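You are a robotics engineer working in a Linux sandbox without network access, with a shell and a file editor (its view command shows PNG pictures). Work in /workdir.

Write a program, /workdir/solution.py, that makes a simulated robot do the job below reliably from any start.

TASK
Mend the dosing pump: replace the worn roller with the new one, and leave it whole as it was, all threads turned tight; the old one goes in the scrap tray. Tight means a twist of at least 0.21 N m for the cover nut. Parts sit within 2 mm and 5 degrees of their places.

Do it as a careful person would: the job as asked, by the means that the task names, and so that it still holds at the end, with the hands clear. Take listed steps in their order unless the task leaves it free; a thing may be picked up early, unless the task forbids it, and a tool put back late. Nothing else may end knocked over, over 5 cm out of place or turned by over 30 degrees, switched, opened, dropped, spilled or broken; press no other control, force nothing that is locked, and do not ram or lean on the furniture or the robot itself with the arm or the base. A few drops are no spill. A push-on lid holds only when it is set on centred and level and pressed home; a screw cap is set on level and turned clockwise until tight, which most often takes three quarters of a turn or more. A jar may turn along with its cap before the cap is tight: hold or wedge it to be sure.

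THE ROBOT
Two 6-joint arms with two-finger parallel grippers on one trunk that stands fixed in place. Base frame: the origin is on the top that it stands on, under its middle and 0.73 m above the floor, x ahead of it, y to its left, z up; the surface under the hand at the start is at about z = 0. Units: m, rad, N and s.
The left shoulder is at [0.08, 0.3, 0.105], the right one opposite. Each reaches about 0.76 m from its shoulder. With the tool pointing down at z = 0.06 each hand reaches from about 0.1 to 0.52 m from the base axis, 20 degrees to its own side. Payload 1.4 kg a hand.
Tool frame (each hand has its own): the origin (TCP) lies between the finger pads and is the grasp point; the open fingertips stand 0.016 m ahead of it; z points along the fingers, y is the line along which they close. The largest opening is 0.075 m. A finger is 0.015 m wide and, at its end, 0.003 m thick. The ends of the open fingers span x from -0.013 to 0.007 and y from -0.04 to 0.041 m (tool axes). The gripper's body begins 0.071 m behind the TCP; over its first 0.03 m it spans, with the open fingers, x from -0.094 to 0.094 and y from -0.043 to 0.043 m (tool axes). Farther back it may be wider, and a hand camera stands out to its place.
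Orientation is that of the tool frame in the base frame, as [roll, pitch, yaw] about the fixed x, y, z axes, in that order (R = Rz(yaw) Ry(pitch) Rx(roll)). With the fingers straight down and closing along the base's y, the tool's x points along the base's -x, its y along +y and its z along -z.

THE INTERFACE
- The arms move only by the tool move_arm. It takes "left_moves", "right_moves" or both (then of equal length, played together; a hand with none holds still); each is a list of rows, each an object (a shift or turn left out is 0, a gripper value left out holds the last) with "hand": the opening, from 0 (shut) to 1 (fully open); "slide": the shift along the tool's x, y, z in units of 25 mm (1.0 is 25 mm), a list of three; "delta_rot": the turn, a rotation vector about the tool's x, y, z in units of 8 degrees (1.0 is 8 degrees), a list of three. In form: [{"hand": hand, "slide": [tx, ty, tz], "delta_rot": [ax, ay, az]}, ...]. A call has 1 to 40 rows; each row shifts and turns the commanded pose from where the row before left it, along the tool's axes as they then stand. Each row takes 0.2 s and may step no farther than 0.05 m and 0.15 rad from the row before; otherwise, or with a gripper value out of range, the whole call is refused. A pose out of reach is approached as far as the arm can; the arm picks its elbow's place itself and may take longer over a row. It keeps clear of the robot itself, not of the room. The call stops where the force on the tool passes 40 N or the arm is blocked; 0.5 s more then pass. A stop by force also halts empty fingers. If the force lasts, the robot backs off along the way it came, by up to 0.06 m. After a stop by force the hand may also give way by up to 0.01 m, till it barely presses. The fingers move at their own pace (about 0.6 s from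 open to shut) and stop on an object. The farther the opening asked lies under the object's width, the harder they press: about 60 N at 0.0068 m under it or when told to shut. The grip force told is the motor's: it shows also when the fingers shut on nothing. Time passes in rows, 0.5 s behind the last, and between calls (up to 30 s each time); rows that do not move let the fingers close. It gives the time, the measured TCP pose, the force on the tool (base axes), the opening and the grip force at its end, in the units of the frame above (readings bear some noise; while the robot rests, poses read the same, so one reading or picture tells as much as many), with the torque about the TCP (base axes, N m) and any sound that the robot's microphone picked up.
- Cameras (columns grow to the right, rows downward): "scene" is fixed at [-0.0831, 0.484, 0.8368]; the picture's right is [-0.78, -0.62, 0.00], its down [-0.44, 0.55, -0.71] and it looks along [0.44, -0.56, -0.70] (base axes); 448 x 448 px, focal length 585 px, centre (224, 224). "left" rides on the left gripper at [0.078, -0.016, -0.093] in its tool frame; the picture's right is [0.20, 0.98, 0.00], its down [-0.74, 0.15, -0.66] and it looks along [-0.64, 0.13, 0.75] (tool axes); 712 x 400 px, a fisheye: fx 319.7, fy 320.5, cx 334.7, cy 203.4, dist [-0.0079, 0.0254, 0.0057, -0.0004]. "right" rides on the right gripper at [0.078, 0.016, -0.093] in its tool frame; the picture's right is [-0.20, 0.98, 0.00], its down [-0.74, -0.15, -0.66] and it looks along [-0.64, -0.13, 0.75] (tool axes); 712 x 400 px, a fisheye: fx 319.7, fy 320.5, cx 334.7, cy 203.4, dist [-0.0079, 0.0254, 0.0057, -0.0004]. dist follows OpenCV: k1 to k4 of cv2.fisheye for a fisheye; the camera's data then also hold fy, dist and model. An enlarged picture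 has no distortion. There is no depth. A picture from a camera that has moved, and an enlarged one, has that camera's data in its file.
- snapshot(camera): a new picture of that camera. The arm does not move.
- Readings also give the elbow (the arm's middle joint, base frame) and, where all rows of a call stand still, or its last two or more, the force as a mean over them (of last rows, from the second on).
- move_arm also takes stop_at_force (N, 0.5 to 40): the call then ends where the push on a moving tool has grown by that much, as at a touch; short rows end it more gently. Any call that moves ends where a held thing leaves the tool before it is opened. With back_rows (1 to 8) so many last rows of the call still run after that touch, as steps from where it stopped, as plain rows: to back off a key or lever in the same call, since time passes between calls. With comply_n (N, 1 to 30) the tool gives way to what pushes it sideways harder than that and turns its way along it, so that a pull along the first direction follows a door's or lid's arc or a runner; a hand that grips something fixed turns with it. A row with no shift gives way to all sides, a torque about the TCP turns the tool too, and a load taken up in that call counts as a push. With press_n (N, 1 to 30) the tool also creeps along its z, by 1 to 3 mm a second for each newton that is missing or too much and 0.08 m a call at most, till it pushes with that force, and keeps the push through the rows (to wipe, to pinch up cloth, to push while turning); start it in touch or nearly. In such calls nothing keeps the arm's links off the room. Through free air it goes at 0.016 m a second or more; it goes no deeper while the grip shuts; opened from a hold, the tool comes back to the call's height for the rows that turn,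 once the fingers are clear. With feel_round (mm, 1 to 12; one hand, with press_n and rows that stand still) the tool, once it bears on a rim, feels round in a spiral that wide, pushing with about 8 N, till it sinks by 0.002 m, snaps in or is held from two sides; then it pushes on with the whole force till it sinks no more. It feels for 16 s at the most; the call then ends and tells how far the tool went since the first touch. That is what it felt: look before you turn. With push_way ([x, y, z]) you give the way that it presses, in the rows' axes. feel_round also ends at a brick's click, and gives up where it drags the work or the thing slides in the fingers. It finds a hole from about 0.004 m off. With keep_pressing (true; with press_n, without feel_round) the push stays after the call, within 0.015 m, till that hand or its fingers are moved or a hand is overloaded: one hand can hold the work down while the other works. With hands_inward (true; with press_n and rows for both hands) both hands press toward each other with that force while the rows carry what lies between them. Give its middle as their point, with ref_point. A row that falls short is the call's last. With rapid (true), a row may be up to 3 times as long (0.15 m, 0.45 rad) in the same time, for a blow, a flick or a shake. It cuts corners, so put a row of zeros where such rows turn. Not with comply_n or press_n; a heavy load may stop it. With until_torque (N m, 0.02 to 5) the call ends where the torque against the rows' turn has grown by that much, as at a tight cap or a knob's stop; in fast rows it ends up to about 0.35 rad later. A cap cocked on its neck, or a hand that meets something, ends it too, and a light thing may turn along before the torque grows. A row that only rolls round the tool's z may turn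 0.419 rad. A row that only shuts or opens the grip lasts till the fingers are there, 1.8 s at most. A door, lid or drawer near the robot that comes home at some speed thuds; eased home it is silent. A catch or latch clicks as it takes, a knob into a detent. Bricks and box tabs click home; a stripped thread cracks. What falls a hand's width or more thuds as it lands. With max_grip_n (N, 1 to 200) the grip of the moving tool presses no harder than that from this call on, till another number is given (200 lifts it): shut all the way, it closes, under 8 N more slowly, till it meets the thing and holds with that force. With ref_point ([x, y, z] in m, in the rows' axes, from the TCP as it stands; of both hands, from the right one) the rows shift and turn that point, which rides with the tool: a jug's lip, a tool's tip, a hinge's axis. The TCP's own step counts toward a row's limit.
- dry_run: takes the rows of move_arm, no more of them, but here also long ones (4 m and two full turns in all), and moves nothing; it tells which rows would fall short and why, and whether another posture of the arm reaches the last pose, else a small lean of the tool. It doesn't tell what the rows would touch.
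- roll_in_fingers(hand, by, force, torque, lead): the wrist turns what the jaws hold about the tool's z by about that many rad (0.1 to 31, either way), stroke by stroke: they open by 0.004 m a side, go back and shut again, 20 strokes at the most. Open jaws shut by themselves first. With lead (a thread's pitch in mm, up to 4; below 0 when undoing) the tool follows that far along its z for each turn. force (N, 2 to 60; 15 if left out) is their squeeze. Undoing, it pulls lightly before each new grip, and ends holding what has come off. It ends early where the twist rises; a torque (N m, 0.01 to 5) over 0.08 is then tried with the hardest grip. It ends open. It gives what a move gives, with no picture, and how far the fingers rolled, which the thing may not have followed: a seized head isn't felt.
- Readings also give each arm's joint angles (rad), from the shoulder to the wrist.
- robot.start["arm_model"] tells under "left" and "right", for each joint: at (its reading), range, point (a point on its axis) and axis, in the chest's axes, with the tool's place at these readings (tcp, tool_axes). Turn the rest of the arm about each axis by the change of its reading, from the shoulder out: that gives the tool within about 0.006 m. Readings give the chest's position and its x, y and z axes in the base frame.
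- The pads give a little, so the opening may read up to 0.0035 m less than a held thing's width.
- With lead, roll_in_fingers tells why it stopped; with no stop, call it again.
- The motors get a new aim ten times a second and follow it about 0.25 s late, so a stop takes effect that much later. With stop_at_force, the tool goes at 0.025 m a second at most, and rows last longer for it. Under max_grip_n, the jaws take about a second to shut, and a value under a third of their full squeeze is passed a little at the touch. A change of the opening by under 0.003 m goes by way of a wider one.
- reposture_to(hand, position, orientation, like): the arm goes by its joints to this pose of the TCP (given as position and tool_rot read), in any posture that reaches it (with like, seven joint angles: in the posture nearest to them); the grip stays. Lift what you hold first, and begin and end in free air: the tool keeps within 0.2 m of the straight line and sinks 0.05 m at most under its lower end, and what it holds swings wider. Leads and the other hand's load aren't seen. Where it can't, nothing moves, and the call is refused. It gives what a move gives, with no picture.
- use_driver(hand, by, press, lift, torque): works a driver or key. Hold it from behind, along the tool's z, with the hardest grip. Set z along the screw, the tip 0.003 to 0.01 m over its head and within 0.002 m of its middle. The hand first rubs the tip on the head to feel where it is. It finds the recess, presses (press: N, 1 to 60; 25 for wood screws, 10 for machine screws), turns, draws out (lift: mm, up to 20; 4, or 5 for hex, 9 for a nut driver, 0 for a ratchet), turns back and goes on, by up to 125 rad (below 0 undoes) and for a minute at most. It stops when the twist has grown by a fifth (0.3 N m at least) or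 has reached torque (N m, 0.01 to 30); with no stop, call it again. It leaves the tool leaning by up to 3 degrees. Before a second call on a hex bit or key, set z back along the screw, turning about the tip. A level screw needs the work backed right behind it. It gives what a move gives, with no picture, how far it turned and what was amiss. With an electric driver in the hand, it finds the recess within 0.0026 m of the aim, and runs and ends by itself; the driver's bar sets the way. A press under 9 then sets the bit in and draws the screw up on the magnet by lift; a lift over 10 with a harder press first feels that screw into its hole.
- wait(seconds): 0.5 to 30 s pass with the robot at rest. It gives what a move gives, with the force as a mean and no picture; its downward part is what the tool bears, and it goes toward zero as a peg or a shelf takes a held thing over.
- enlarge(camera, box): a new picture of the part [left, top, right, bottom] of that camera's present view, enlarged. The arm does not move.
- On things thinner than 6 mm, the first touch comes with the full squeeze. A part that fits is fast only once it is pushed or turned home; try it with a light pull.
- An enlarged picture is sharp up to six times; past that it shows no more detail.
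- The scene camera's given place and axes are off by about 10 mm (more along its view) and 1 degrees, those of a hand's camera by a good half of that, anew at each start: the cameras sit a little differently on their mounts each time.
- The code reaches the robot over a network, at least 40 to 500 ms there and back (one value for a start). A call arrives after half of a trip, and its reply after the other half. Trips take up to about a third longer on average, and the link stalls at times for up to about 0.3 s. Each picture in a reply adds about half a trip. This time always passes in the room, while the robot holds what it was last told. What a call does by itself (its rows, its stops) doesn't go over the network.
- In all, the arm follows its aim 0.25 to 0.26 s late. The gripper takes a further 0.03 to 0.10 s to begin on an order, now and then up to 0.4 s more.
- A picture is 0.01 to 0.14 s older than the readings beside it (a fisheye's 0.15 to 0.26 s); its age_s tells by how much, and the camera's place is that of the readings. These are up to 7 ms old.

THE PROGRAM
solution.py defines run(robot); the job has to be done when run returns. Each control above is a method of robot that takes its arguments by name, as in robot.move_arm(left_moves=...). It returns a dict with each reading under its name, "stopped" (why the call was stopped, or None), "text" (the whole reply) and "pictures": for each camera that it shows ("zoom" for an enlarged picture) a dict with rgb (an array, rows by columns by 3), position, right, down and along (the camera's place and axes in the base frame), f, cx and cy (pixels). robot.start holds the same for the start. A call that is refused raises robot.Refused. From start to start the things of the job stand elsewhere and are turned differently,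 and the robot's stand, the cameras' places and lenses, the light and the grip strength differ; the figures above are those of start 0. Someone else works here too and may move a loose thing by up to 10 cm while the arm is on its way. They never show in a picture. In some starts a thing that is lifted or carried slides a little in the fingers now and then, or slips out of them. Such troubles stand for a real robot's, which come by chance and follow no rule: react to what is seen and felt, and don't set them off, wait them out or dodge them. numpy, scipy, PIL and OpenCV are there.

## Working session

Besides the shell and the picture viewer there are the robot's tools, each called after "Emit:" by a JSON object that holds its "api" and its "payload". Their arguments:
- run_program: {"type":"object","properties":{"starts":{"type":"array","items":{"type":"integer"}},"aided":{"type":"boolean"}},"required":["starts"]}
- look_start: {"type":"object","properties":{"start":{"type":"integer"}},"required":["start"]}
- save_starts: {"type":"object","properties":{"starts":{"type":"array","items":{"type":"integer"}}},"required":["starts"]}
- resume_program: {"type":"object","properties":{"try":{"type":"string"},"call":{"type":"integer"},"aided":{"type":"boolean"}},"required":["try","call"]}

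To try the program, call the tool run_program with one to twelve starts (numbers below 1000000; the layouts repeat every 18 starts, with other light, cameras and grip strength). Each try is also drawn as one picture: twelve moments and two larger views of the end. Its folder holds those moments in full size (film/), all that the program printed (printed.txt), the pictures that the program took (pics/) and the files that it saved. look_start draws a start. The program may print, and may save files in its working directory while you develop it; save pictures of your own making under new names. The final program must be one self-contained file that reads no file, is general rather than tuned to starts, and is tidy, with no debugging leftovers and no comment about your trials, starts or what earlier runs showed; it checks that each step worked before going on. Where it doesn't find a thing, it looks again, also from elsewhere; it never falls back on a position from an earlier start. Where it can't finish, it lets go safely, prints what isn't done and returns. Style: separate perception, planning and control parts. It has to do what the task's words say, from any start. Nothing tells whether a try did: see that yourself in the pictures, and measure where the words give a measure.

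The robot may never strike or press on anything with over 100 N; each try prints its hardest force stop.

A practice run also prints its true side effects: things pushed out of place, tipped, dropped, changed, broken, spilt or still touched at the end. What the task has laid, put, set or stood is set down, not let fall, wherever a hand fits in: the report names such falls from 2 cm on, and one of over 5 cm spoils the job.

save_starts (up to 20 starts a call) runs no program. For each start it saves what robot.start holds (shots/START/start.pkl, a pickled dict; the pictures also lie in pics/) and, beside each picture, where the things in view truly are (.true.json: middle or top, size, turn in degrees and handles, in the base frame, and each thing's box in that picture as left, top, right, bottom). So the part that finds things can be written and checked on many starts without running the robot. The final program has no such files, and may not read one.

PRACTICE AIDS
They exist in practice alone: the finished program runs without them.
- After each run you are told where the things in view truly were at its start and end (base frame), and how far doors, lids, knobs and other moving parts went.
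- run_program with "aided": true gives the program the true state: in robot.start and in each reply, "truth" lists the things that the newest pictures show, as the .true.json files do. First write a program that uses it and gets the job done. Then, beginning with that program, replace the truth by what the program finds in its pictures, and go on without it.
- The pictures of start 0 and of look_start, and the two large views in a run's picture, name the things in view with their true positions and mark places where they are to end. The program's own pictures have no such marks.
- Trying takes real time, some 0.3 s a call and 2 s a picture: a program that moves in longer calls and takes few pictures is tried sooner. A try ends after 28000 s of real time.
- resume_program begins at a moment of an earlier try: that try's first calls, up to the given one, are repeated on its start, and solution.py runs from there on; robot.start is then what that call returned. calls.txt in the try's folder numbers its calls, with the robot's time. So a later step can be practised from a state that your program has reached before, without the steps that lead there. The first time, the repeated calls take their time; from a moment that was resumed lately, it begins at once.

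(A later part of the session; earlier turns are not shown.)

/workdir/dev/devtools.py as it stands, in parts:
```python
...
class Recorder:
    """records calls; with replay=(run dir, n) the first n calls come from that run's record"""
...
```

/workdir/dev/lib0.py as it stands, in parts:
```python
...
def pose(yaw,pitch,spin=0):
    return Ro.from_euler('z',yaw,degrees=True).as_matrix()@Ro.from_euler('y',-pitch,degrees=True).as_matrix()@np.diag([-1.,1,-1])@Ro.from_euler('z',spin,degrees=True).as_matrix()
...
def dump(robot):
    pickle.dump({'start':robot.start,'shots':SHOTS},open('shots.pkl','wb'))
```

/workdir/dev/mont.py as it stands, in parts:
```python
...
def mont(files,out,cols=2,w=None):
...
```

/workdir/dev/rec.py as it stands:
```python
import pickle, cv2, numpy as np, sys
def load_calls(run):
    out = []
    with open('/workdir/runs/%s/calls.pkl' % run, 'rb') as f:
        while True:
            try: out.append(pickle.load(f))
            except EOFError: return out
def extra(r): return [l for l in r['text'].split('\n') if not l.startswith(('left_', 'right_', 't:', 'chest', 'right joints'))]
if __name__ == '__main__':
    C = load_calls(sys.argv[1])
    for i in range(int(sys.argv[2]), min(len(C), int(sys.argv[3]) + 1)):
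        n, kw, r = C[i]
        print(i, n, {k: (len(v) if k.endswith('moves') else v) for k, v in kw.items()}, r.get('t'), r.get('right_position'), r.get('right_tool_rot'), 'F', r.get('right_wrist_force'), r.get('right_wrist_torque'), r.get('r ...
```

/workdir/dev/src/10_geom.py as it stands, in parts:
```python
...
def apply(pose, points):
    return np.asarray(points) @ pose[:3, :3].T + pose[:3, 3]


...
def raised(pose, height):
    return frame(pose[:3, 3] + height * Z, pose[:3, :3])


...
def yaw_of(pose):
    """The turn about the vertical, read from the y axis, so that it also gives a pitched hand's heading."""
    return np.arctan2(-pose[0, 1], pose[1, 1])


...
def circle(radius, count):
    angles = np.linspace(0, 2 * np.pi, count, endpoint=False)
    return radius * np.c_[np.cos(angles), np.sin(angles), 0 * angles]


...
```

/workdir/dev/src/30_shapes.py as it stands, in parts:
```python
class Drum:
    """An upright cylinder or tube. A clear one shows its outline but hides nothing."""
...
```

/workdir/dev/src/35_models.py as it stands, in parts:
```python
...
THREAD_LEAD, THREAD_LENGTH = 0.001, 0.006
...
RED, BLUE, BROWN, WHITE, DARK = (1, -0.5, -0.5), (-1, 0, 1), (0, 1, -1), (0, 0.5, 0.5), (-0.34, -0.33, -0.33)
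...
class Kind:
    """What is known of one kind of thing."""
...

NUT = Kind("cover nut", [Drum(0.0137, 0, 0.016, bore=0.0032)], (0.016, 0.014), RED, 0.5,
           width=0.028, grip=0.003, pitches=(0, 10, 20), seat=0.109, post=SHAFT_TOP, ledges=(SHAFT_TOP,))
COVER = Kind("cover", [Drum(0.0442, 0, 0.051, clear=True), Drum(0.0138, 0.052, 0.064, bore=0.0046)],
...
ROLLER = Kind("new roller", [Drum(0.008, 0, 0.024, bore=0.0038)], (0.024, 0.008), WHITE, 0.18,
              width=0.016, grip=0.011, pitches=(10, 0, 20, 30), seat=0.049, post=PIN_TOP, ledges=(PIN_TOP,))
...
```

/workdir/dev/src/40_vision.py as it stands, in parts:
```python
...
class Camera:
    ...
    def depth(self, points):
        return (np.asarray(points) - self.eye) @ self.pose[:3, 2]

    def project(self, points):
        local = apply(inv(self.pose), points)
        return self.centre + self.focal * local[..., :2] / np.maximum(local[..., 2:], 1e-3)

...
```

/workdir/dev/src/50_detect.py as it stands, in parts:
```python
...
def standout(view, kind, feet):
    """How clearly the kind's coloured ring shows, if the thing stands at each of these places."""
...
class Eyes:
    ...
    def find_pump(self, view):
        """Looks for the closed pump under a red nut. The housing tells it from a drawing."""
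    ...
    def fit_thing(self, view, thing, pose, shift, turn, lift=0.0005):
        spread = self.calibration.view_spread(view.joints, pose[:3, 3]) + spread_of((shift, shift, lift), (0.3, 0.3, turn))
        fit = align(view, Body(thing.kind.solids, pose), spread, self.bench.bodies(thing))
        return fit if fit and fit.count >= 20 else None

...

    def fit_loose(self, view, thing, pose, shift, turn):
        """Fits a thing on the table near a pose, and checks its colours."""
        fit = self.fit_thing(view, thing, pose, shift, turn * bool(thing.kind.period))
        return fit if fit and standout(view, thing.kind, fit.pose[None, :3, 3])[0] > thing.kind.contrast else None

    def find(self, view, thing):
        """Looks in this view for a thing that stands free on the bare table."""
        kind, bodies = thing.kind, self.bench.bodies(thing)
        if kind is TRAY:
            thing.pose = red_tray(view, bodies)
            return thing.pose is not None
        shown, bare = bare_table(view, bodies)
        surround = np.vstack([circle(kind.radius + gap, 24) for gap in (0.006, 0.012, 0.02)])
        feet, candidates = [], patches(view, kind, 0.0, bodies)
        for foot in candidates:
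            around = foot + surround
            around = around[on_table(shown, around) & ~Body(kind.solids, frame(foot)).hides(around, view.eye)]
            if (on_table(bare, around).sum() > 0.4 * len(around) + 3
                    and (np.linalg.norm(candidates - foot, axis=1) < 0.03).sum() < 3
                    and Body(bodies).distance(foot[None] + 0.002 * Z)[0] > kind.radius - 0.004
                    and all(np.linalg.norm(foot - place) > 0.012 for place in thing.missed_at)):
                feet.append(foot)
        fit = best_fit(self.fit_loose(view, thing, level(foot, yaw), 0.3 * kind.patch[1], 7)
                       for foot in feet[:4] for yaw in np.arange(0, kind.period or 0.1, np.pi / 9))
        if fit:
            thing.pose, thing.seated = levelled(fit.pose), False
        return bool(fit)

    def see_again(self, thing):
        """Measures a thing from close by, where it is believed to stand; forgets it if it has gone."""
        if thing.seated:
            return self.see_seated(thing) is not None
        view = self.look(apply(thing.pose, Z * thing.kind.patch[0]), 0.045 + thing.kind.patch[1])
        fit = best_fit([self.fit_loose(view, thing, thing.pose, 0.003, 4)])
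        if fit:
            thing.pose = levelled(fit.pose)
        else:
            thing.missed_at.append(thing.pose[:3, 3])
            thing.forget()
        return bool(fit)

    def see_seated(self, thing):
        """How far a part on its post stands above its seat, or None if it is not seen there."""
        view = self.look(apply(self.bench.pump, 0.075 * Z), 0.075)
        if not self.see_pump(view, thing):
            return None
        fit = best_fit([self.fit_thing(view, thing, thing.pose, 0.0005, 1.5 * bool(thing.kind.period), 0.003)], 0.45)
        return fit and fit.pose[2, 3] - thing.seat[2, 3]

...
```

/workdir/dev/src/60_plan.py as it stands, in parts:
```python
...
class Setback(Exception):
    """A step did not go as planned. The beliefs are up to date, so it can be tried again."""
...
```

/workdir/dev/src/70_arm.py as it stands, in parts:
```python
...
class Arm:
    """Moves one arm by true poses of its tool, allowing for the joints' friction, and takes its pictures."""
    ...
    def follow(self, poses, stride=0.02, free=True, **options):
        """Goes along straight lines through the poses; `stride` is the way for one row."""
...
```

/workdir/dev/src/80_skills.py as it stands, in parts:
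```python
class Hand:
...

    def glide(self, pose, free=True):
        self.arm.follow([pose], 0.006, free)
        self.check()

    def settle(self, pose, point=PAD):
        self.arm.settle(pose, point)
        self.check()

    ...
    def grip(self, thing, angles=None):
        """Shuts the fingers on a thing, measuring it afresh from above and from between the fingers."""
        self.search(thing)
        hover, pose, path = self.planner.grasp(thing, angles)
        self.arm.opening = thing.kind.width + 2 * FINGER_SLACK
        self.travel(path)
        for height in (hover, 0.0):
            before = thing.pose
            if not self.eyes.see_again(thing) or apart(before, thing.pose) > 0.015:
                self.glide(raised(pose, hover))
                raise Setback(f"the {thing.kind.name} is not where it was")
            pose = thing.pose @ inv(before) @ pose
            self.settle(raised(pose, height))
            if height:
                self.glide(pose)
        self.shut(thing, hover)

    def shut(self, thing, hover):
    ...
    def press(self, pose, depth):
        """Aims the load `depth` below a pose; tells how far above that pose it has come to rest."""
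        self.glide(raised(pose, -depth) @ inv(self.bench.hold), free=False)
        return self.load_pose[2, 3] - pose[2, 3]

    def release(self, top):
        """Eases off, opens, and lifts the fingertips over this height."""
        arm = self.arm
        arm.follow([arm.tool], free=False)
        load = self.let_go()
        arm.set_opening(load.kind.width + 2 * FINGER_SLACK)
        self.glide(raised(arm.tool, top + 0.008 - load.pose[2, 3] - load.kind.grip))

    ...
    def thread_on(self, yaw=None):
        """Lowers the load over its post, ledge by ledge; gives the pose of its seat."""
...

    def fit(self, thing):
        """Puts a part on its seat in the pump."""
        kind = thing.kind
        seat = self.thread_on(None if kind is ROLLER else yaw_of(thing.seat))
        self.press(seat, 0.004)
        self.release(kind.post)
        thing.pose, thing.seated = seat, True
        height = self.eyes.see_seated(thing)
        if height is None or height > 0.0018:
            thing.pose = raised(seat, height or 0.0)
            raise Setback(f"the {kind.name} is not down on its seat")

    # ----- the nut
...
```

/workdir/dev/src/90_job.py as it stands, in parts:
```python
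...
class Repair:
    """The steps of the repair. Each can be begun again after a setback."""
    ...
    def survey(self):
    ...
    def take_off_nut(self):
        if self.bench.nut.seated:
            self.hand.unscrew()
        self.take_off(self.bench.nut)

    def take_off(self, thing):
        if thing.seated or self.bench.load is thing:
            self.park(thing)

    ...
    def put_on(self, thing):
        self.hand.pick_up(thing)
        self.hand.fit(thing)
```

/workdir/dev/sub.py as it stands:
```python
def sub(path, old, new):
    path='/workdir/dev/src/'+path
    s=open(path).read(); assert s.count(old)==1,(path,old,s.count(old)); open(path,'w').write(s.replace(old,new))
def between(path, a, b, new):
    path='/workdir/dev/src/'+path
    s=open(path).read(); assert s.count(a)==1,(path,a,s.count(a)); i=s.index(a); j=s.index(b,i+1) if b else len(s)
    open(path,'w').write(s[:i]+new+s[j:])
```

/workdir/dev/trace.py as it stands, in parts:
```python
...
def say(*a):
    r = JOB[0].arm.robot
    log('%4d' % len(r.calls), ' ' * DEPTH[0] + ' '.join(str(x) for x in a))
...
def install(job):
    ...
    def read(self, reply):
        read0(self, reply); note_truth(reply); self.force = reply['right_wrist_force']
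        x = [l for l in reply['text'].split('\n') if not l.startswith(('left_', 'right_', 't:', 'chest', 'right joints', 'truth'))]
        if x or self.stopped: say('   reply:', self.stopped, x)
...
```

```bash
cd /workdir; ls runs; cut -c1-220 runs/013_start5/log.txt | grep -v "swing\|settle" | head -150
```

```text
002_start9
003_start9
004_start4
004_start9
005_start9
006_start9
007_start9
008_start9
009_start9
010_start9
011_start1
011_start20
012_start0
012_start1
012_start11
012_start13
012_start15
012_start17
012_start3
012_start4
012_start5
012_start6
012_start7
012_start8
013_start5
   0 STEP 0 0.332112789
   2 see_fingers True score 0.99 n 149 moved [ 4.2 -1.3 -7.4] [ 0.1 -0.2 -0.2]
   5 find_pump True score 0.82 n 554 moved [ 0.6  0.6 -0.3] [ 0.7 -0.3 12.6]
   5 see_pump True score 0.82 n 552 moved [ 0.  0. -0.] [0. 0. 0.]
   5 find new roller score 0.76 n 52 moved [-0.2  0.4 -0. ] [-0.   0.1  0. ] at [-85.8 105.2  12. ] yaw 2.4 tilt 0.0 | err [-1.8 -0.8 -0. ] true yaw 88.0 tilt 0
   5 find scrap tray no fit at [-24.4 221.5  14. ] yaw 102.4 tilt 0.0 | err [-0.4  2.5  0. ] true yaw -80.0 tilt 0
   5 STEP 1 4.604151421
   7 see_pump True score 0.79 n 523 moved [-2.4  2.6  0. ] [0.1 0.2 0.2]
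   9 see_pump True score 0.75 n 498 moved [-0.5 -0.4  1.3] [-0.2  0.   0.2]
  11 see_pump True score 0.82 n 537 moved [-0.3  0.4 -0.1] [0.1 0.1 0. ]
  13 see_pump True score 0.79 n 514 moved [-0.5  0.4  0.2] [ 0.  -0.   0.1]
  13 > search new roller
  13 > search scrap tray
  13 STEP 2 6.150431315
  13 > unscrew
  13  > grip cover nut
  13   > search cover nut
  16   see_pump cover nut True score 0.72 n 434 moved [-1.4 -0.8 -0.3] [-0.3  0.3  0. ]
  16   see_seated cover nut 1.3 score 0.87 n 68 moved [-0.6  0.8  1.3] [-0.2 -0.   0. ]
  16   see_again cover nut True  at [  0.   0. 117.] yaw -0.0 tilt 0.0 | err [ 0.  0. -0.] true yaw -90.0 tilt 0
  21   see_pump cover nut True score 0.73 n 436 moved [-0.8  0.6  0.4] [0.  0.1 0.1]
  21   see_seated cover nut 1.2 score 0.79 n 62 moved [-0.7  1.   1.2] [-0.1 -0.1  0. ]
  21   see_again cover nut True  at [  0.   0. 117.] yaw -0.0 tilt 0.0 | err [ 0.  0. -0.] true yaw -90.0 tilt 0
  24   shut cover nut F [-0.8, 0.1, 0.7] T [-0.15  0.07  0.  ] gap 26.6 pitch 4.9
  35  shut cover nut F [-1.8, -0.6, 0.2] T [-0.03  0.11  0.02] gap 25.0 pitch 5.2
  45  shut cover nut F [-1.4, 0.5, 1.5] T [-0.24  0.02  0.  ] gap 26.6 pitch 4.9
  53  shut cover nut F [-1.3, 0.3, 0.7] T [-0.01 -0.11  0.03] gap 25.4 pitch 5.0
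  60  shut cover nut F [0.1, 1.4, 0.7] T [-0.11  0.15  0.06] gap 26.6 pitch 5.0
  67  shut cover nut F [-1.6, 1.1, -0.6] T [ 0.1  -0.24  0.03] gap 25.7 pitch 5.0
  74  shut cover nut F [3.2, 4.1, 2.0] T [-0.11  0.17  0.02] gap 26.5 pitch 5.0
  84  shut cover nut F [-2.2, -1.6, -0.5] T [ 0.15 -0.15 -0.02] gap 26.1 pitch 5.0
  91  shut cover nut F [-0.4, 1.0, 0.0] T [ 0.18 -0.14 -0.02] gap 26.1 pitch 5.0
 101  shut cover nut F [-1.1, -1.1, 1.1] T [-0.13  0.01  0.04] gap 26.6 pitch 4.9
 108  shut cover nut F [-3.2, -0.9, -0.7] T [-0.1  -0.03  0.02] gap 25.4 pitch 5.0
 115  shut cover nut F [0.7, 2.8, 0.2] T [-0.02  0.04 -0.03] gap 26.6 pitch 5.0
 123  shut cover nut F [-0.2, -1.7, 0.5] T [ 0.17 -0.27  0.  ] gap 25.4 pitch 5.1
 129  shut cover nut F [3.1, 2.7, 0.3] T [-0.04  0.07  0.07] gap 26.6 pitch 5.0
 131  > lift
 133   see_load True score 0.79 n 38 moved [ 0.1 -0.5  0.4] [1.2 0.7 0. ] at [ -0.1  -0.5 133. ] yaw 159.8 tilt 1.1 | err [-0.1 -0.5  1. ] true yaw -12.0 tilt 0
 133 > go_over
 135 > set_down
 136  see_load True score 0.73 n 36 moved [-0.7 -0.9  1. ] [-0.9  0.4 -0. ] at [-154.4   10.7   42.2] yaw 101.5 tilt 0.4 | err [-1.4  1.7  3.2] true yaw -70.0 tilt 1
 138  press z 0.0 depth 4.0 -> 3.3 off [-1.2  3. ] F [-1.2, 2.0, 7.5] T [-0.09 -0.11 -0.01] gap 26.6 at [-152.7   10.8   11.3] yaw 101.4 tilt 0.4 | err [-1.7  1.8  3.3] true yaw -70.0 tilt 0
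 138  > release
 142  see_again cover nut True score 0.81 n 63 moved [0.5 0.4 3.4] [ 0.7 -0.4 -0. ] at [-152.6   11.5   11.4] yaw 101.4 tilt 0.0 | err [-1.6  2.5  3.4] true yaw -70.0 tilt 0
 142 STEP 3 8.652935849
 142 > grip cover
 142  > search cover
 145  see_pump cover True score 0.66 n 287 moved [ 0.6 -0.7  0.1] [-0.  -0.  -0.1]
 145  see_seated cover 0.3 score 0.83 n 183 moved [-0.5 -0.2  0.3] [ 0.1 -0.1  0. ]
 145  see_again cover True  at [ 0.  0. 77.] yaw -0.0 tilt 0.0 | err [0. 0. 0.] true yaw -90.0 tilt 0
 151  see_pump cover True score 0.68 n 292 moved [-0.5  0.7  0.2] [ 0.1 -0.   0.1]
 151  see_seated cover 0.1 score 0.83 n 174 moved [-0.5 -0.2  0.1] [ 0.2 -0.1 -0. ]
 151  see_again cover True  at [ 0.  0. 77.] yaw -0.0 tilt 0.0 | err [0. 0. 0.] true yaw -90.0 tilt 0
 154  shut cover F [-2.3, -2.5, -0.5] T [ 0.07 -0.1   0.  ] gap 26.8 pitch 20.0
 154 > lift
 156  see_load True score 0.78 n 172 moved [-0.2 -0.2 -0.3] [ 0.2 -0.3  0. ] at [ -1.4  -0.9 156.7] yaw 0.3 tilt 0.0 | err [-0.4  0.1  0.7] true yaw -90.0 tilt 0
 156 > go_over
 158 > set_down
 159  see_load True score 0.77 n 170 moved [-0.1 -0.   0. ] [-0.  0. -0.] at [ -15.9 -190.6   61. ] yaw -29.9 tilt 1.1 | err [-0.9 -1.6  0. ] true yaw -120.0 tilt 1
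 161  press z 0.0 depth 4.0 -> -0.3 off [ 3.4 -1.4] F [1.7, -0.1, 4.9] T [-0.19  0.11  0.02] gap 26.8 at [  -9.7 -187.4   31.7] yaw -29.6 tilt 0.3 | err [-0.7 -1.4 -0.3] true yaw -120.0 tilt 0
 161  > release
 165  see_again cover True score 0.86 n 204 moved [-0.2 -0.4 -0.2] [-0.5 -0.  -0. ] at [ -10.1 -188.2   31.8] yaw -29.7 tilt 0.0 | err [-1.1 -2.2 -0.2] true yaw -120.0 tilt 0
 165 STEP 4 10.312425194
 167 see_pump True score 0.85 n 385 moved [-0.2  0.5  0.1] [0.1 0.  0. ]
 167 see_rotor 60.1 score 0.84 n 248 moved [-0. -0. -0.] [-0.   0.   0.1] at [ 0.   0.  81.9] yaw 60.1 tilt 0.0 | err [ 0.   0.  -0.1] true yaw -90.0 tilt 0
 167 > grip rotor disc
 167  > search rotor disc
 170  see_pump rotor disc True score 0.61 n 327 moved [ 0.7 -1.1 -0.1] [ 0.   0.  -0.1]
 170  see_seated rotor disc -0.2 score 0.92 n 170 moved [ 0.1 -0.  -0.2] [-0.1  0.2  0.1]
 170  see_again rotor disc True  at [ 0.   0.  81.9] yaw 60.1 tilt 0.0 | err [ 0.   0.  -0.1] true yaw -90.0 tilt 0
 177  see_pump rotor disc True score 0.61 n 321 moved [-0.1  0.9  0.5] [ 0.1 -0.1  0.1]
 177  see_seated rotor disc -0.2 score 0.86 n 136 moved [-0.  -0.  -0.2] [-0.1  0.1  0.1]
 177  see_again rotor disc True  at [ 0.   0.  81.9] yaw 60.1 tilt 0.0 | err [ 0.   0.  -0.1] true yaw -90.0 tilt 0
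 180  shut rotor disc F [3.1, 1.4, 0.7] T [ 0.    0.02 -0.05] gap 18.2 pitch 14.9
 180 > lift
 182  see_load True score 0.88 n 135 moved [-0.1 -0.1 -0.1] [-0.1  0.3  0.2] at [ -0.5   0.1 136.6] yaw 60.4 tilt 0.2 | err [-0.5 -0.9 -0.4] true yaw -90.0 tilt 1
 182 > go_over
 184 > set_down
 185  see_load True score 0.94 n 144 moved [-0.1  0.   0.1] [-0.2  0.  -0.2] at [  21.2 -317.9   39.9] yaw -14.6 tilt 0.6 | err [-1.8 -1.9 -1.1] true yaw -165.0 tilt 1
 187  press z 0.0 depth 4.0 -> -0.4 off [ 1.  -2.5] F [0.6, -1.4, 7.6] T [-0.05  0.17  0.05] gap 18.0 at [  23.5 -317.4    8.5] yaw -14.6 tilt 0.2 | err [-1.5 -2.4 -0.5] true yaw -165.0 tilt 1
 187  > release
 191  see_again rotor disc True score 0.89 n 175 moved [ 0.2 -0.  -0.2] [-0.3  0.3  0.1] at [  23.6 -317.7    8.7] yaw -14.5 tilt 0.0 | err [-1.4 -2.7 -0.3] true yaw -165.0 tilt 0
 191 STEP 5 12.995533921
 193 see_pump True score 0.74 n 430 moved [0.  0.1 0.2] [ 0. -0.  0.]
 193 see_rollers True no fit at [-20.  -0.  61.] yaw -0.0 tilt 0.0 | err [ 0. -0.  0.] true yaw -90.0 tilt 0
 193 > grip worn roller
 193  > search worn roller
 196  see_pump worn roller True score 0.82 n 398 moved [-0.1  0.8  0. ] [0.1 0.  0.1]
 196  see_seated worn roller -0.2 score 0.95 n 52 moved [-0.2  0.  -0.2] [-0.1 -0.1  0. ]
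 196  see_again worn roller True  at [-20.  -0.  61.] yaw -0.0 tilt 0.0 | err [ 0. -0.  0.] true yaw -90.0 tilt 0
 203  see_pump worn roller True score 0.83 n 303 moved [-0.3  1.1  0.2] [0.1 0.  0.1]
 203  see_seated worn roller 0.0 score 0.78 n 43 moved [0.  0.1 0. ] [-0.1  0.1  0. ]
 203  see_again worn roller True  at [-20.  -0.  61.] yaw -0.0 tilt 0.0 | err [ 0. -0.  0.] true yaw -90.0 tilt 0
 207  shut worn roller F [0.3, -0.5, 0.6] T [ 0.12  0.01 -0.05] gap 14.4 pitch 19.9
 207 > lift
 209  see_load True score 0.83 n 34 moved [ 1.2 -0.1 -1.4] [-0.4  1.5 -0. ] at [-19.3  -0.1  97.1] yaw -0.4 tilt 1.6 | err [ 1.7 -0.1 -0.9] true yaw -91.0 tilt 0
 209 > search scrap tray
 209 > go_over
 212 find scrap tray no fit at [-22.4 221.6  14. ] yaw 102.4 tilt 0.0 | err [1.6 2.6 0. ] true yaw -80.0 tilt 0
 212 > go_over
 214 > set_down
 215  see_load True score 0.76 n 31 moved [ 0.2  0.1 -0.2] [-0.4 -0.1 -0. ] at [-27.4 219.9  43. ] yaw 48.6 tilt 1.4 | err [ 0.6  2.9 -0. ] true yaw -42.0 tilt 1
 217  press z 4.0 depth 4.0 -> 0.4 off [ 0.  -0.7] F [3.4, 5.8, 2.2] T [-0.12  0.02 -0.04] gap 14.4 at [-22.4 220.9  16.4] yaw 48.4 tilt 0.0 | err [0.6 3.9 0.4] true yaw -42.0 tilt 1
 217  > release
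 221  see_again worn roller True score 0.82 n 56 moved [-1.2 -1.9  1.2] [ 0.3 -0.  -0. ] at [-23.7 218.7  17.2] yaw 48.4 tilt 0.0 | err [-0.7  0.7  1.2] true yaw -42.0 tilt 0
 221 STEP 6 16.079495048
 221 > grip new roller
 221  > search new roller
 224  see_again new roller True score 0.82 n 56 moved [1.5 3.4 1.5] [ 0.4 -0.2  0. ] at [-84.4 108.7  13.5] yaw 2.4 tilt 0.0 | err [-0.4  2.7  1.5] true yaw 88.0 tilt 0
 230  see_again new roller False score 0.81 n 55 moved [-0.3  0.5 -1.3] [-0.1  0.   0. ] unknown true [-84. 106.  12.] tilt 0
 231  ! the new roller is not where it was
 231 SETBACK the new roller is not where it was
 231 STEP 6 16.763000919
 231 > grip new roller
 231  > search new roller
 234   see_pump True score 0.84 n 315 moved [-0.5  2.1  0. ] [0.2 0.  0.1]
 234   find new roller score 0.45 n 30 moved [-1.5  1.3 -0. ] [-0. -0.  0.] unknown true [-84. 106.  12.] tilt 0
 237   see_pump True score 0.83 n 508 moved [1.3 1.4 1.7] [ 0.3 -0.2  0. ]
 237   find new roller no fit unknown true [-84. 106.  12.] tilt 0
 240   see_pump True score 0.89 n 242 moved [1.3 0.7 0.6] [ 0.1 -0.1 -0. ]
 240   find new roller no fit unknown true [-84. 106.  12.] tilt 0
 243   see_pump True score 0.85 n 551 moved [ 2.1 -0.7  1.2] [ 0.1 -0.2 -0.2]
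 243   find new roller no fit unknown true [-84. 106.  12.] tilt 0
 246   see_pump True score 0.82 n 492 moved [ 0.3 -0.4 -0.1] [ 0.   0.  -0.1]
 246   find new roller no fit unknown true [-84. 106.  12.] tilt 0
 250   see_pump False score 0.98 n 54 moved [-1.7 -0.9 -2.1] [-0.1  0.4 -0.1]
 250   find new roller score 0.19 n 13 moved [-0.2  0.9 -0.2] [-0.  0.  0.] unknown true [-84. 106.  12.] tilt 0
 253   see_pump True score 0.85 n 552 moved [-0.2  1.  -0.1] [0.1 0.  0.1]
 253   find new roller score 0.24 n 16 moved [-0.4 -0.2  0. ] [-0. -0. -0.] unknown true [-84. 106.  12.] tilt 0
 256   see_pump False score 1.00 n 22 moved [1.  2.1 1.6] [ 0.3 -0.2  0. ]
 256   find new roller no fit unknown true [-84. 106.  12.] tilt 0
 256   ! the new roller was not found
 256  ! the new roller was not found
 256 SETBACK the new roller was not found
 256 STEP 6 22.917762713
 256 > grip new roller
 256  > search new roller
 259   see_pump True score 0.88 n 247 moved [-0.9  1.1 -0.4] [0.1 0.1 0.1]
 259   find new roller score 0.69 n 47 moved [ 0.8 -0.3  0. ] [ 0.  -0.1 -0. ] at [-84.8 106.5  12. ] yaw 2.4 tilt 0.0 | err [-0.8  0.5  0. ] true yaw 88.0 tilt 0
 262  see_again new roller True score 0.82 n 56 moved [1.2 0.9 0.6] [ 0.3 -0.1 -0. ] at [-83.7 107.5  12.6] yaw 2.4 tilt 0.0 | err [0.3 1.5 0.6] true yaw 88.0 tilt 0
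 269  see_again new roller False score 0.82 n 56 moved [-1.1  1.3 -0.4] [-0. -0.  0.] unknown true [-84. 106.  12.] tilt 0
 270  ! the new roller is not where it was
 270 SETBACK the new roller is not where it was
```

View /workdir/dev/a.png

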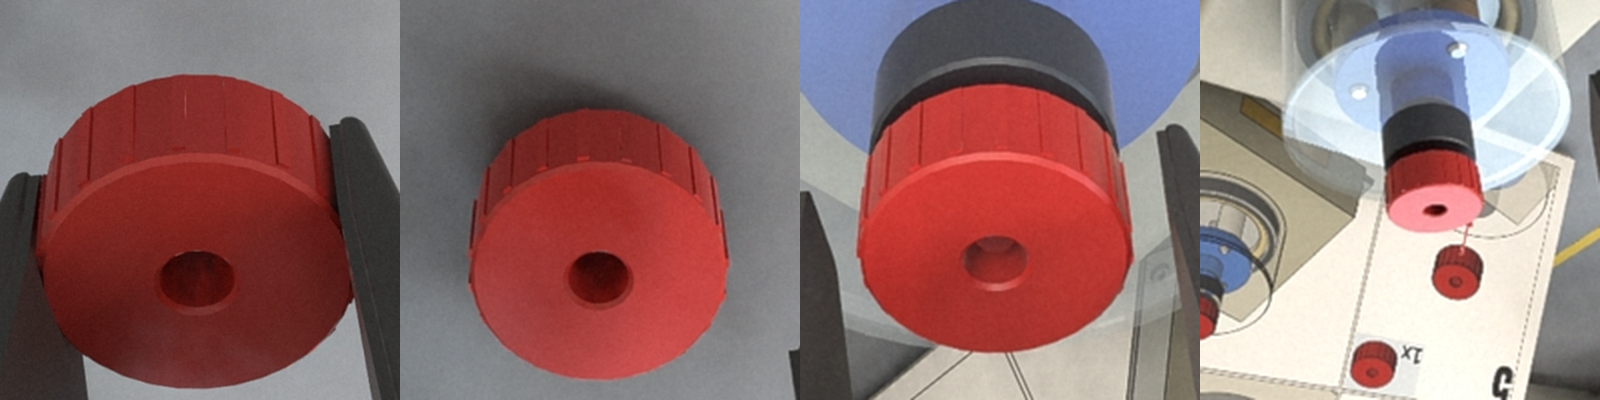

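```bash
cd /workdir/dev; cat lib.py replay.py; python3 - <<'E'
from rec import *
C=load_calls('013_start5')
for t in C[16][2]['truth']: print(t)
E
```

```text
import glob, os
os.makedirs('/tmp/w', exist_ok=True)
for _p in sorted(glob.glob('/workdir/dev/src/*.py')) + ['/workdir/dev/devtools.py']:
    exec(compile(open(_p).read(), _p, 'exec'))
exec(open('/workdir/dev/lib.py').read()); os.chdir('/tmp/w')
import json, time
sys.path.insert(0,'/workdir/dev'); from mont import mont
def layout(s):
    T = {}
    for f in glob.glob(f'/workdir/shots/{s % 18}/pics/*.true.json'):
        j = json.load(open(f))
        for t in (j if isinstance(j, list) else j.get('things', j)):
            if t['name'] == 'roller' and t['centre'][2] > .03: continue
            T[t['name']] = t
    if 'scrap' in T: T['scrap tray'] = {'centre': T['scrap']['top'], 'yaw': T['scrap']['yaw']}
    return T
def views(run):
    """yields (call number, hand, view) for each picture of a run, with the arm's state fed from the record"""
    C = load_calls(f'/workdir/runs/{run}/calls.pkl')
    class R: start = decoded(C[0][2])
    a = Arm(R, 'right'); h = Hand(a, Bench())
    for n, (name, kw, r) in enumerate(C):
        if name == 'move_arm': a.read(r)
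        if name == 'enlarge':
            R.enlarge = staticmethod(lambda **k: decoded(r)); yield n, h, kw
{'name': 'roller', 'centre': [0.251, 0.046, 0.012], 'size': [0.016, 0.016, 0.024], 'yaw': 88.0, 'tilt': 0, 'foot_top_z': [0.0, 0.024]}
{'name': 'roller', 'centre': [0.345, -0.077, 0.061], 'size': [0.016, 0.016, 0.024], 'yaw': -90.0, 'tilt': 0, 'foot_top_z': [0.049, 0.073]}
{'name': 'roller', 'centre': [0.345, -0.043, 0.061], 'size': [0.016, 0.016, 0.024], 'yaw': -90.0, 'tilt': 0, 'foot_top_z': [0.049, 0.073]}
{'name': 'rotor disc', 'centre': [0.335, -0.06, 0.082], 'size': [0.055, 0.056, 0.018], 'yaw': -90.0, 'tilt': 0, 'foot_top_z': [0.073, 0.091]}
{'name': 'pump cover', 'centre': [0.335, -0.06, 0.077], 'size': [0.089, 0.089, 0.064], 'yaw': -90.0, 'tilt': 0, 'foot_top_z': [0.045, 0.109]}
{'name': 'cover nut', 'centre': [0.335, -0.06, 0.117], 'size': [0.028, 0.028, 0.016], 'yaw': -90.0, 'tilt': 0, 'foot_top_z': [0.109, 0.125]}
{'name': 'worn roller', 'centre': [0.315, -0.06, 0.061], 'size': [0.016, 0.016, 0.024], 'yaw': -90.0, 'tilt': 0, 'foot_top_z': [0.049, 0.073]}
{'name': 'scrap', 'top': [0.311, 0.159, 0.004], 'size': [0.079, 0.104], 'yaw': -80.0}
{'name': 'assay plate', 'centre': [0.355, 0.265, 0.009], 'size': [0.054, 0.108, 0.018], 'yaw': -90.0, 'tilt': 0, 'foot_top_z': [0.0, 0.018]}
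{'name': 'waste cup', 'centre': [0.465, 0.27, 0.028], 'size': [0.044, 0.044, 0.055], 'yaw': -90.0, 'tilt': 0, 'foot_top_z': [0.0, 0.055]}
{'name': 'dye vial', 'centre': [0.468, 0.34, 0.031], 'size': [0.028, 0.028, 0.062], 'yaw': -90.0, 'tilt': 0, 'foot_top_z': [0.0, 0.062]}
{'name': 'plate cover', 'centre': [0.365, 0.352, 0.011], 'size': [0.059, 0.113, 0.022], 'yaw': -90.0, 'tilt': 0, 'foot_top_z': [0.0, 0.022]}
{'name': 'swing arm', 'centre': [0.405, 0.45, 0.12], 'handles': [[0.405, 0.433, 0.118]], 'moves': 'turns', 'axis': [0.0, 0.0, -1.0], 'pivot': [0.405, 0.475, 0.13], 'now': 0.0, 'shut_open': [0.0, 90.0]}
{'name': 'plate gripper', 'centre': [0.235, 0.335, 0.062], 'size': [0.064, 0.07, 0.104], 'yaw': 90.0, 'tilt': 3, 'foot_top_z': [0.008, 0.115]}
{'name': 'pump leaflet', 'centre': [0.511, -0.113, 0.133], 'size': [0.42, 0.193, 0.265], 'yaw': -93.0, 'tilt': 0, 'foot_top_z': [0.0, 0.265]}
{'name': 'scrap tray', 'centre': [0.311, 0.159, 0.014], 'size': [0.085, 0.11, 0.028], 'yaw': -80.0, 'tilt': 0, 'foot_top_z': [0.0, 0.028]}
```

```bash
cd /workdir/dev; cat > t5.py <<'E'
exec(open('/workdir/dev/lib.py').read()); os.chdir('/tmp/w')
sys.path.insert(0,'/workdir/dev'); from mont import mont
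robot=Recorder(None,('013_start5',145)); job=Repair(robot); b=job.bench
V={}
pic0=Arm.picture
def picture(self,*a,**k):
    v=pic0(self,*a,**k); V[len(robot.calls)]=v; return v
Arm.picture=picture
try:
    job.find_pump(); job.survey(); job.take_off_nut()
except SystemExit: pass
pickle.dump((V,b.pump,b.nut.pose),open('/tmp/w/v5.pkl','wb'))
E
python3 t5.py; cat > t6.py <<'E'
exec(open('/workdir/dev/lib.py').read()); os.chdir('/tmp/w')
sys.path.insert(0,'/workdir/dev'); from mont import mont
V,pump,nut=pickle.load(open('/tmp/w/v5.pkl','rb'))
ims=[]
for n in (7,9,11,13,16,21):
    v=V[n]; c=v.project(apply(pump,Z*.113)); r=int(v.focal*.022/v.depth(apply(pump,Z*.113)))
    x0,y0=int(c[0])-r,int(c[1])-r; s=530/(2*r)
    im=cv2.warpAffine(np.ascontiguousarray(v.rgb),np.array([[s,0,-x0*s],[0,s,-y0*s]]),(530,530),flags=cv2.INTER_CUBIC)
    im=(255*(im/255.)**.7).astype(np.uint8)
    for rad,z,col in ((.0137,.109,(0,255,0)),(.0137,.113,(0,255,255)),(.0137,.125,(255,255,0)),(.003,.125,(255,255,0))):
        for p in (v.project(apply(pump,circle(rad,40)+Z*z))-[x0,y0])*s: cv2.circle(im,(int(p[0]),int(p[1])),1,col,-1)
    ims.append(im)
mont(ims,'/workdir/dev/a.png',3)
E
python3 t6.py
```

```text
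(no output)
```

View /workdir/dev/a.png

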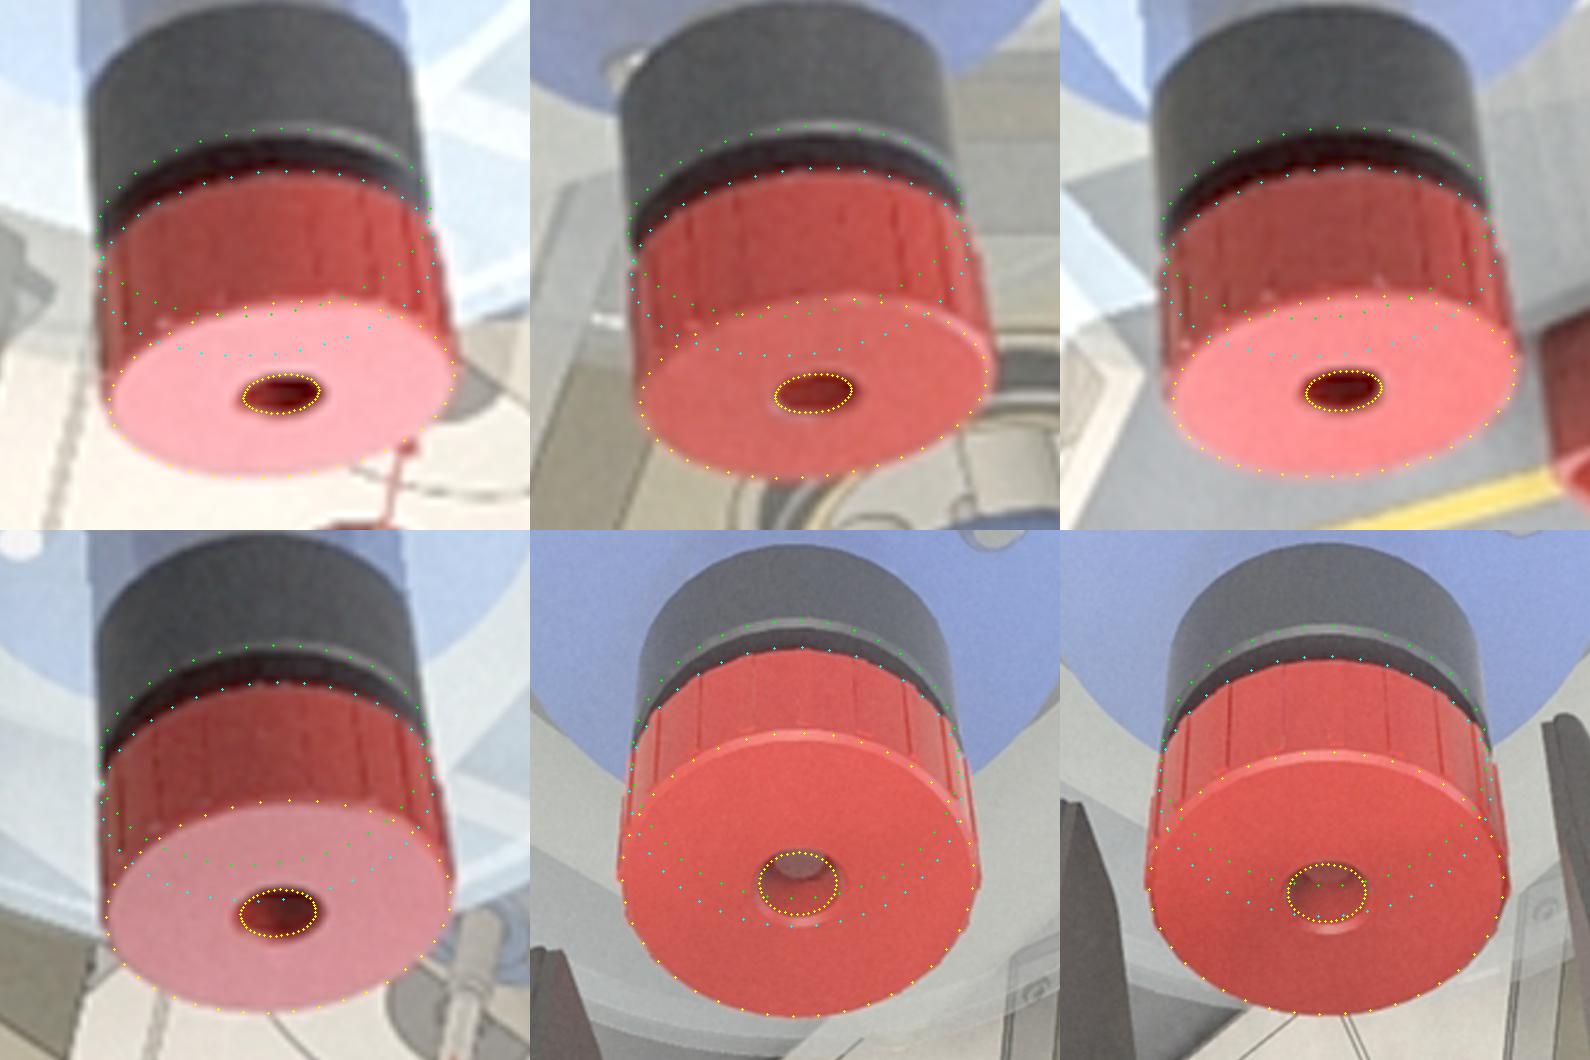

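```bash
cd /workdir/dev; python3 - <<'E'
from sub import *
sub('35_models.py','''NUT = Kind("cover nut", [Drum(0.0137, 0, 0.016, bore=0.0032)], (0.016, 0.014), RED, 0.5,
           width=0.028, grip=0.003,''','''NUT = Kind("cover nut", [Drum(0.0138, 0.0036, 0.0158, bore=0.0032), Drum(0.006, 0, 0.0036, drawn=False)],
           (0.016, 0.014), RED, 0.5, width=0.028, grip=0.0045,''')
between('50_detect.py','    def fit_loose(','    def find(self','''    def fit_loose(self, view, thing, pose, shift, turn, plain=1.0):
        """Fits a thing on the table near a pose. Its colours have to bear out a score below `plain`."""
        fit = self.fit_thing(view, thing, pose, shift, turn * bool(thing.kind.period))
        if fit and (fit.score > plain or standout(view, thing.kind, fit.pose[None, :3, 3])[0] > thing.kind.contrast):
            return fit
        return None

''')
sub('50_detect.py','self.fit_loose(view, thing, thing.pose, 0.003, 4)','self.fit_loose(view, thing, thing.pose, 0.003, 4, 0.7)')
sub('80_skills.py','''    def glide(self, pose, free=True):
        self.arm.follow([pose], 0.006, free)''','''    def glide(self, *poses, free=True):
        self.arm.follow(poses, 0.006, free)''')
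sub('80_skills.py','''            self.settle(raised(pose, height))
            if height:
                self.glide(pose)
        self.shut(thing, hover)''','''            if height:
                self.glide(raised(pose, height), pose)
        self.settle(pose)
        self.shut(thing, hover)''')
sub('80_skills.py','''    def fit(self, thing):
        """Puts a part on its seat in the pump."""
        kind = thing.kind
        seat = self.thread_on(None if kind is ROLLER else yaw_of(thing.seat))
        self.press(seat, 0.004)
        self.release(kind.post)
        thing.pose, thing.seated = seat, True
        height = self.eyes.see_seated(thing)
        if height is None or height > 0.0018:
            thing.pose = raised(seat, height or 0.0)
            raise Setback(f"the {kind.name} is not down on its seat")
''','''    def fit(self, thing):
        """Puts a part on its seat in the pump; the nut, on the start of its thread."""
        kind, rest = thing.kind, THREAD_LENGTH * (thing.kind is NUT)
        seat = self.thread_on(yaw_of(thing.seat) if kind.period else None)
        self.press(raised(seat, rest), 0.004)
        self.release(kind.post)
        thing.pose, thing.seated = raised(seat, rest), True
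        height = self.eyes.see_seated(thing)
        if height is None or height > rest + 0.0018:
            thing.pose = raised(seat, height or rest)
            raise Setback(f"the {kind.name} is not down on its seat")
''')
E
cat > exp6.py <<'E'
REPLAY = None
def run(robot):
    robot = Recorder(robot, REPLAY); job = Repair(robot); install(job); b = job.bench; h = job.hand; arm = job.arm
    steps = [job.find_pump, job.survey, job.take_off_nut, lambda: job.take_off(b.cover), job.take_off_disc, job.scrap_worn_roller,
             lambda: job.put_on(b.roller), lambda: job.put_on(b.disc), lambda: job.put_on(b.cover), lambda: job.put_on(b.nut)]
    for i, step in enumerate(steps):
        for k in range(3):
            say('STEP', i, time.process_time())
            try: step(); break
            except Setback as e: say('SETBACK', e)
        else: return
E
python3 build.py devtools.py trace.py exp6.py
```

```text
(no output)
```

Emit:
{"api": "run_program", "payload": {"starts": [5], "aided": true}}

```text
start 5: the program ran to its end; ended at 649 s after 346 calls; force stops 0; side effects: none; picture: runs/014_start5/film.png
truly, at the start (base frame, m): roller middle [0.251, 0.046, 0.012], turned 88.0 degrees; roller middle [0.345, -0.077, 0.061], turned -90.0 degrees; rotor disc middle [0.335, -0.06, 0.082], turned -90.0 degrees; pump cover middle [0.335, -0.06, 0.077], turned -90.0 degrees; cover nut middle [0.335, -0.06, 0.117], turned -90.0 degrees; worn roller middle [0.315, -0.06, 0.061], turned -90.0 degrees; scrap top [0.311, 0.159, 0.004], turned -80.0 degrees; assay plate middle [0.355, 0.265, 0.009], turned -90.0 degrees; waste cup middle [0.465, 0.27, 0.028], turned -90.0 degrees; dye vial middle [0.468, 0.34, 0.031], turned -90.0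 degrees; plate cover middle [0.365, 0.352, 0.011], turned -90.0 degrees; swing arm middle [0.405, 0.45, 0.12], turned to 0.0 degrees (shut 0.0, open 90.0); plate gripper middle [0.235, 0.335, 0.062], turned 90.0 degrees; scrap tray middle [0.311, 0.159, 0.014], turned -80.0 degrees; pump leaflet middle [0.511, -0.113, 0.133], turned -93.0 degrees; deck leaflet middle [0.594, 0.582, 0.133], turned -90.0 degrees
truly, at the end (base frame, m): roller middle [0.315, -0.06, 0.061], turned 34.0 degrees; roller middle [0.345, -0.077, 0.061], turned -90.0 degrees; rotor disc middle [0.335, -0.06, 0.082], turned -90.0 degrees; pump cover middle [0.335, -0.06, 0.077], turned -90.0 degrees; cover nut middle [0.335, -0.06, 0.123], turned -3.0 degrees; worn roller middle [0.313, 0.161, 0.016], turned -42.0 degrees; scrap top [0.311, 0.159, 0.004], turned -80.0 degrees; assay plate middle [0.355, 0.265, 0.009], turned -90.0 degrees; waste cup middle [0.465, 0.27, 0.028], turned -90.0 degrees; dye vial middle [0.468, 0.34, 0.031], turned -90.0 degrees; plate cover middle [0.365, 0.352, 0.011], turned -90.0 degrees; swing arm middle [0.405, 0.45, 0.12], turned to 0.0 degrees (shut 0.0, open 90.0); plate gripper middle [0.235, 0.335, 0.062], turned 90.0 degrees; pump leaflet middle [0.511, -0.113, 0.133], turned -93.0 degrees; scrap tray middle [0.311, 0.159, 0.014], turned -80.0 degrees; deck leaflet middle [0.594, 0.582, 0.133], turned -90.0 degrees
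truly, parts that move: swing arm turns from 0 (shut) to 90 (open) degrees: 0 at the start, 0 to 0 on the way, 0 at the end
```

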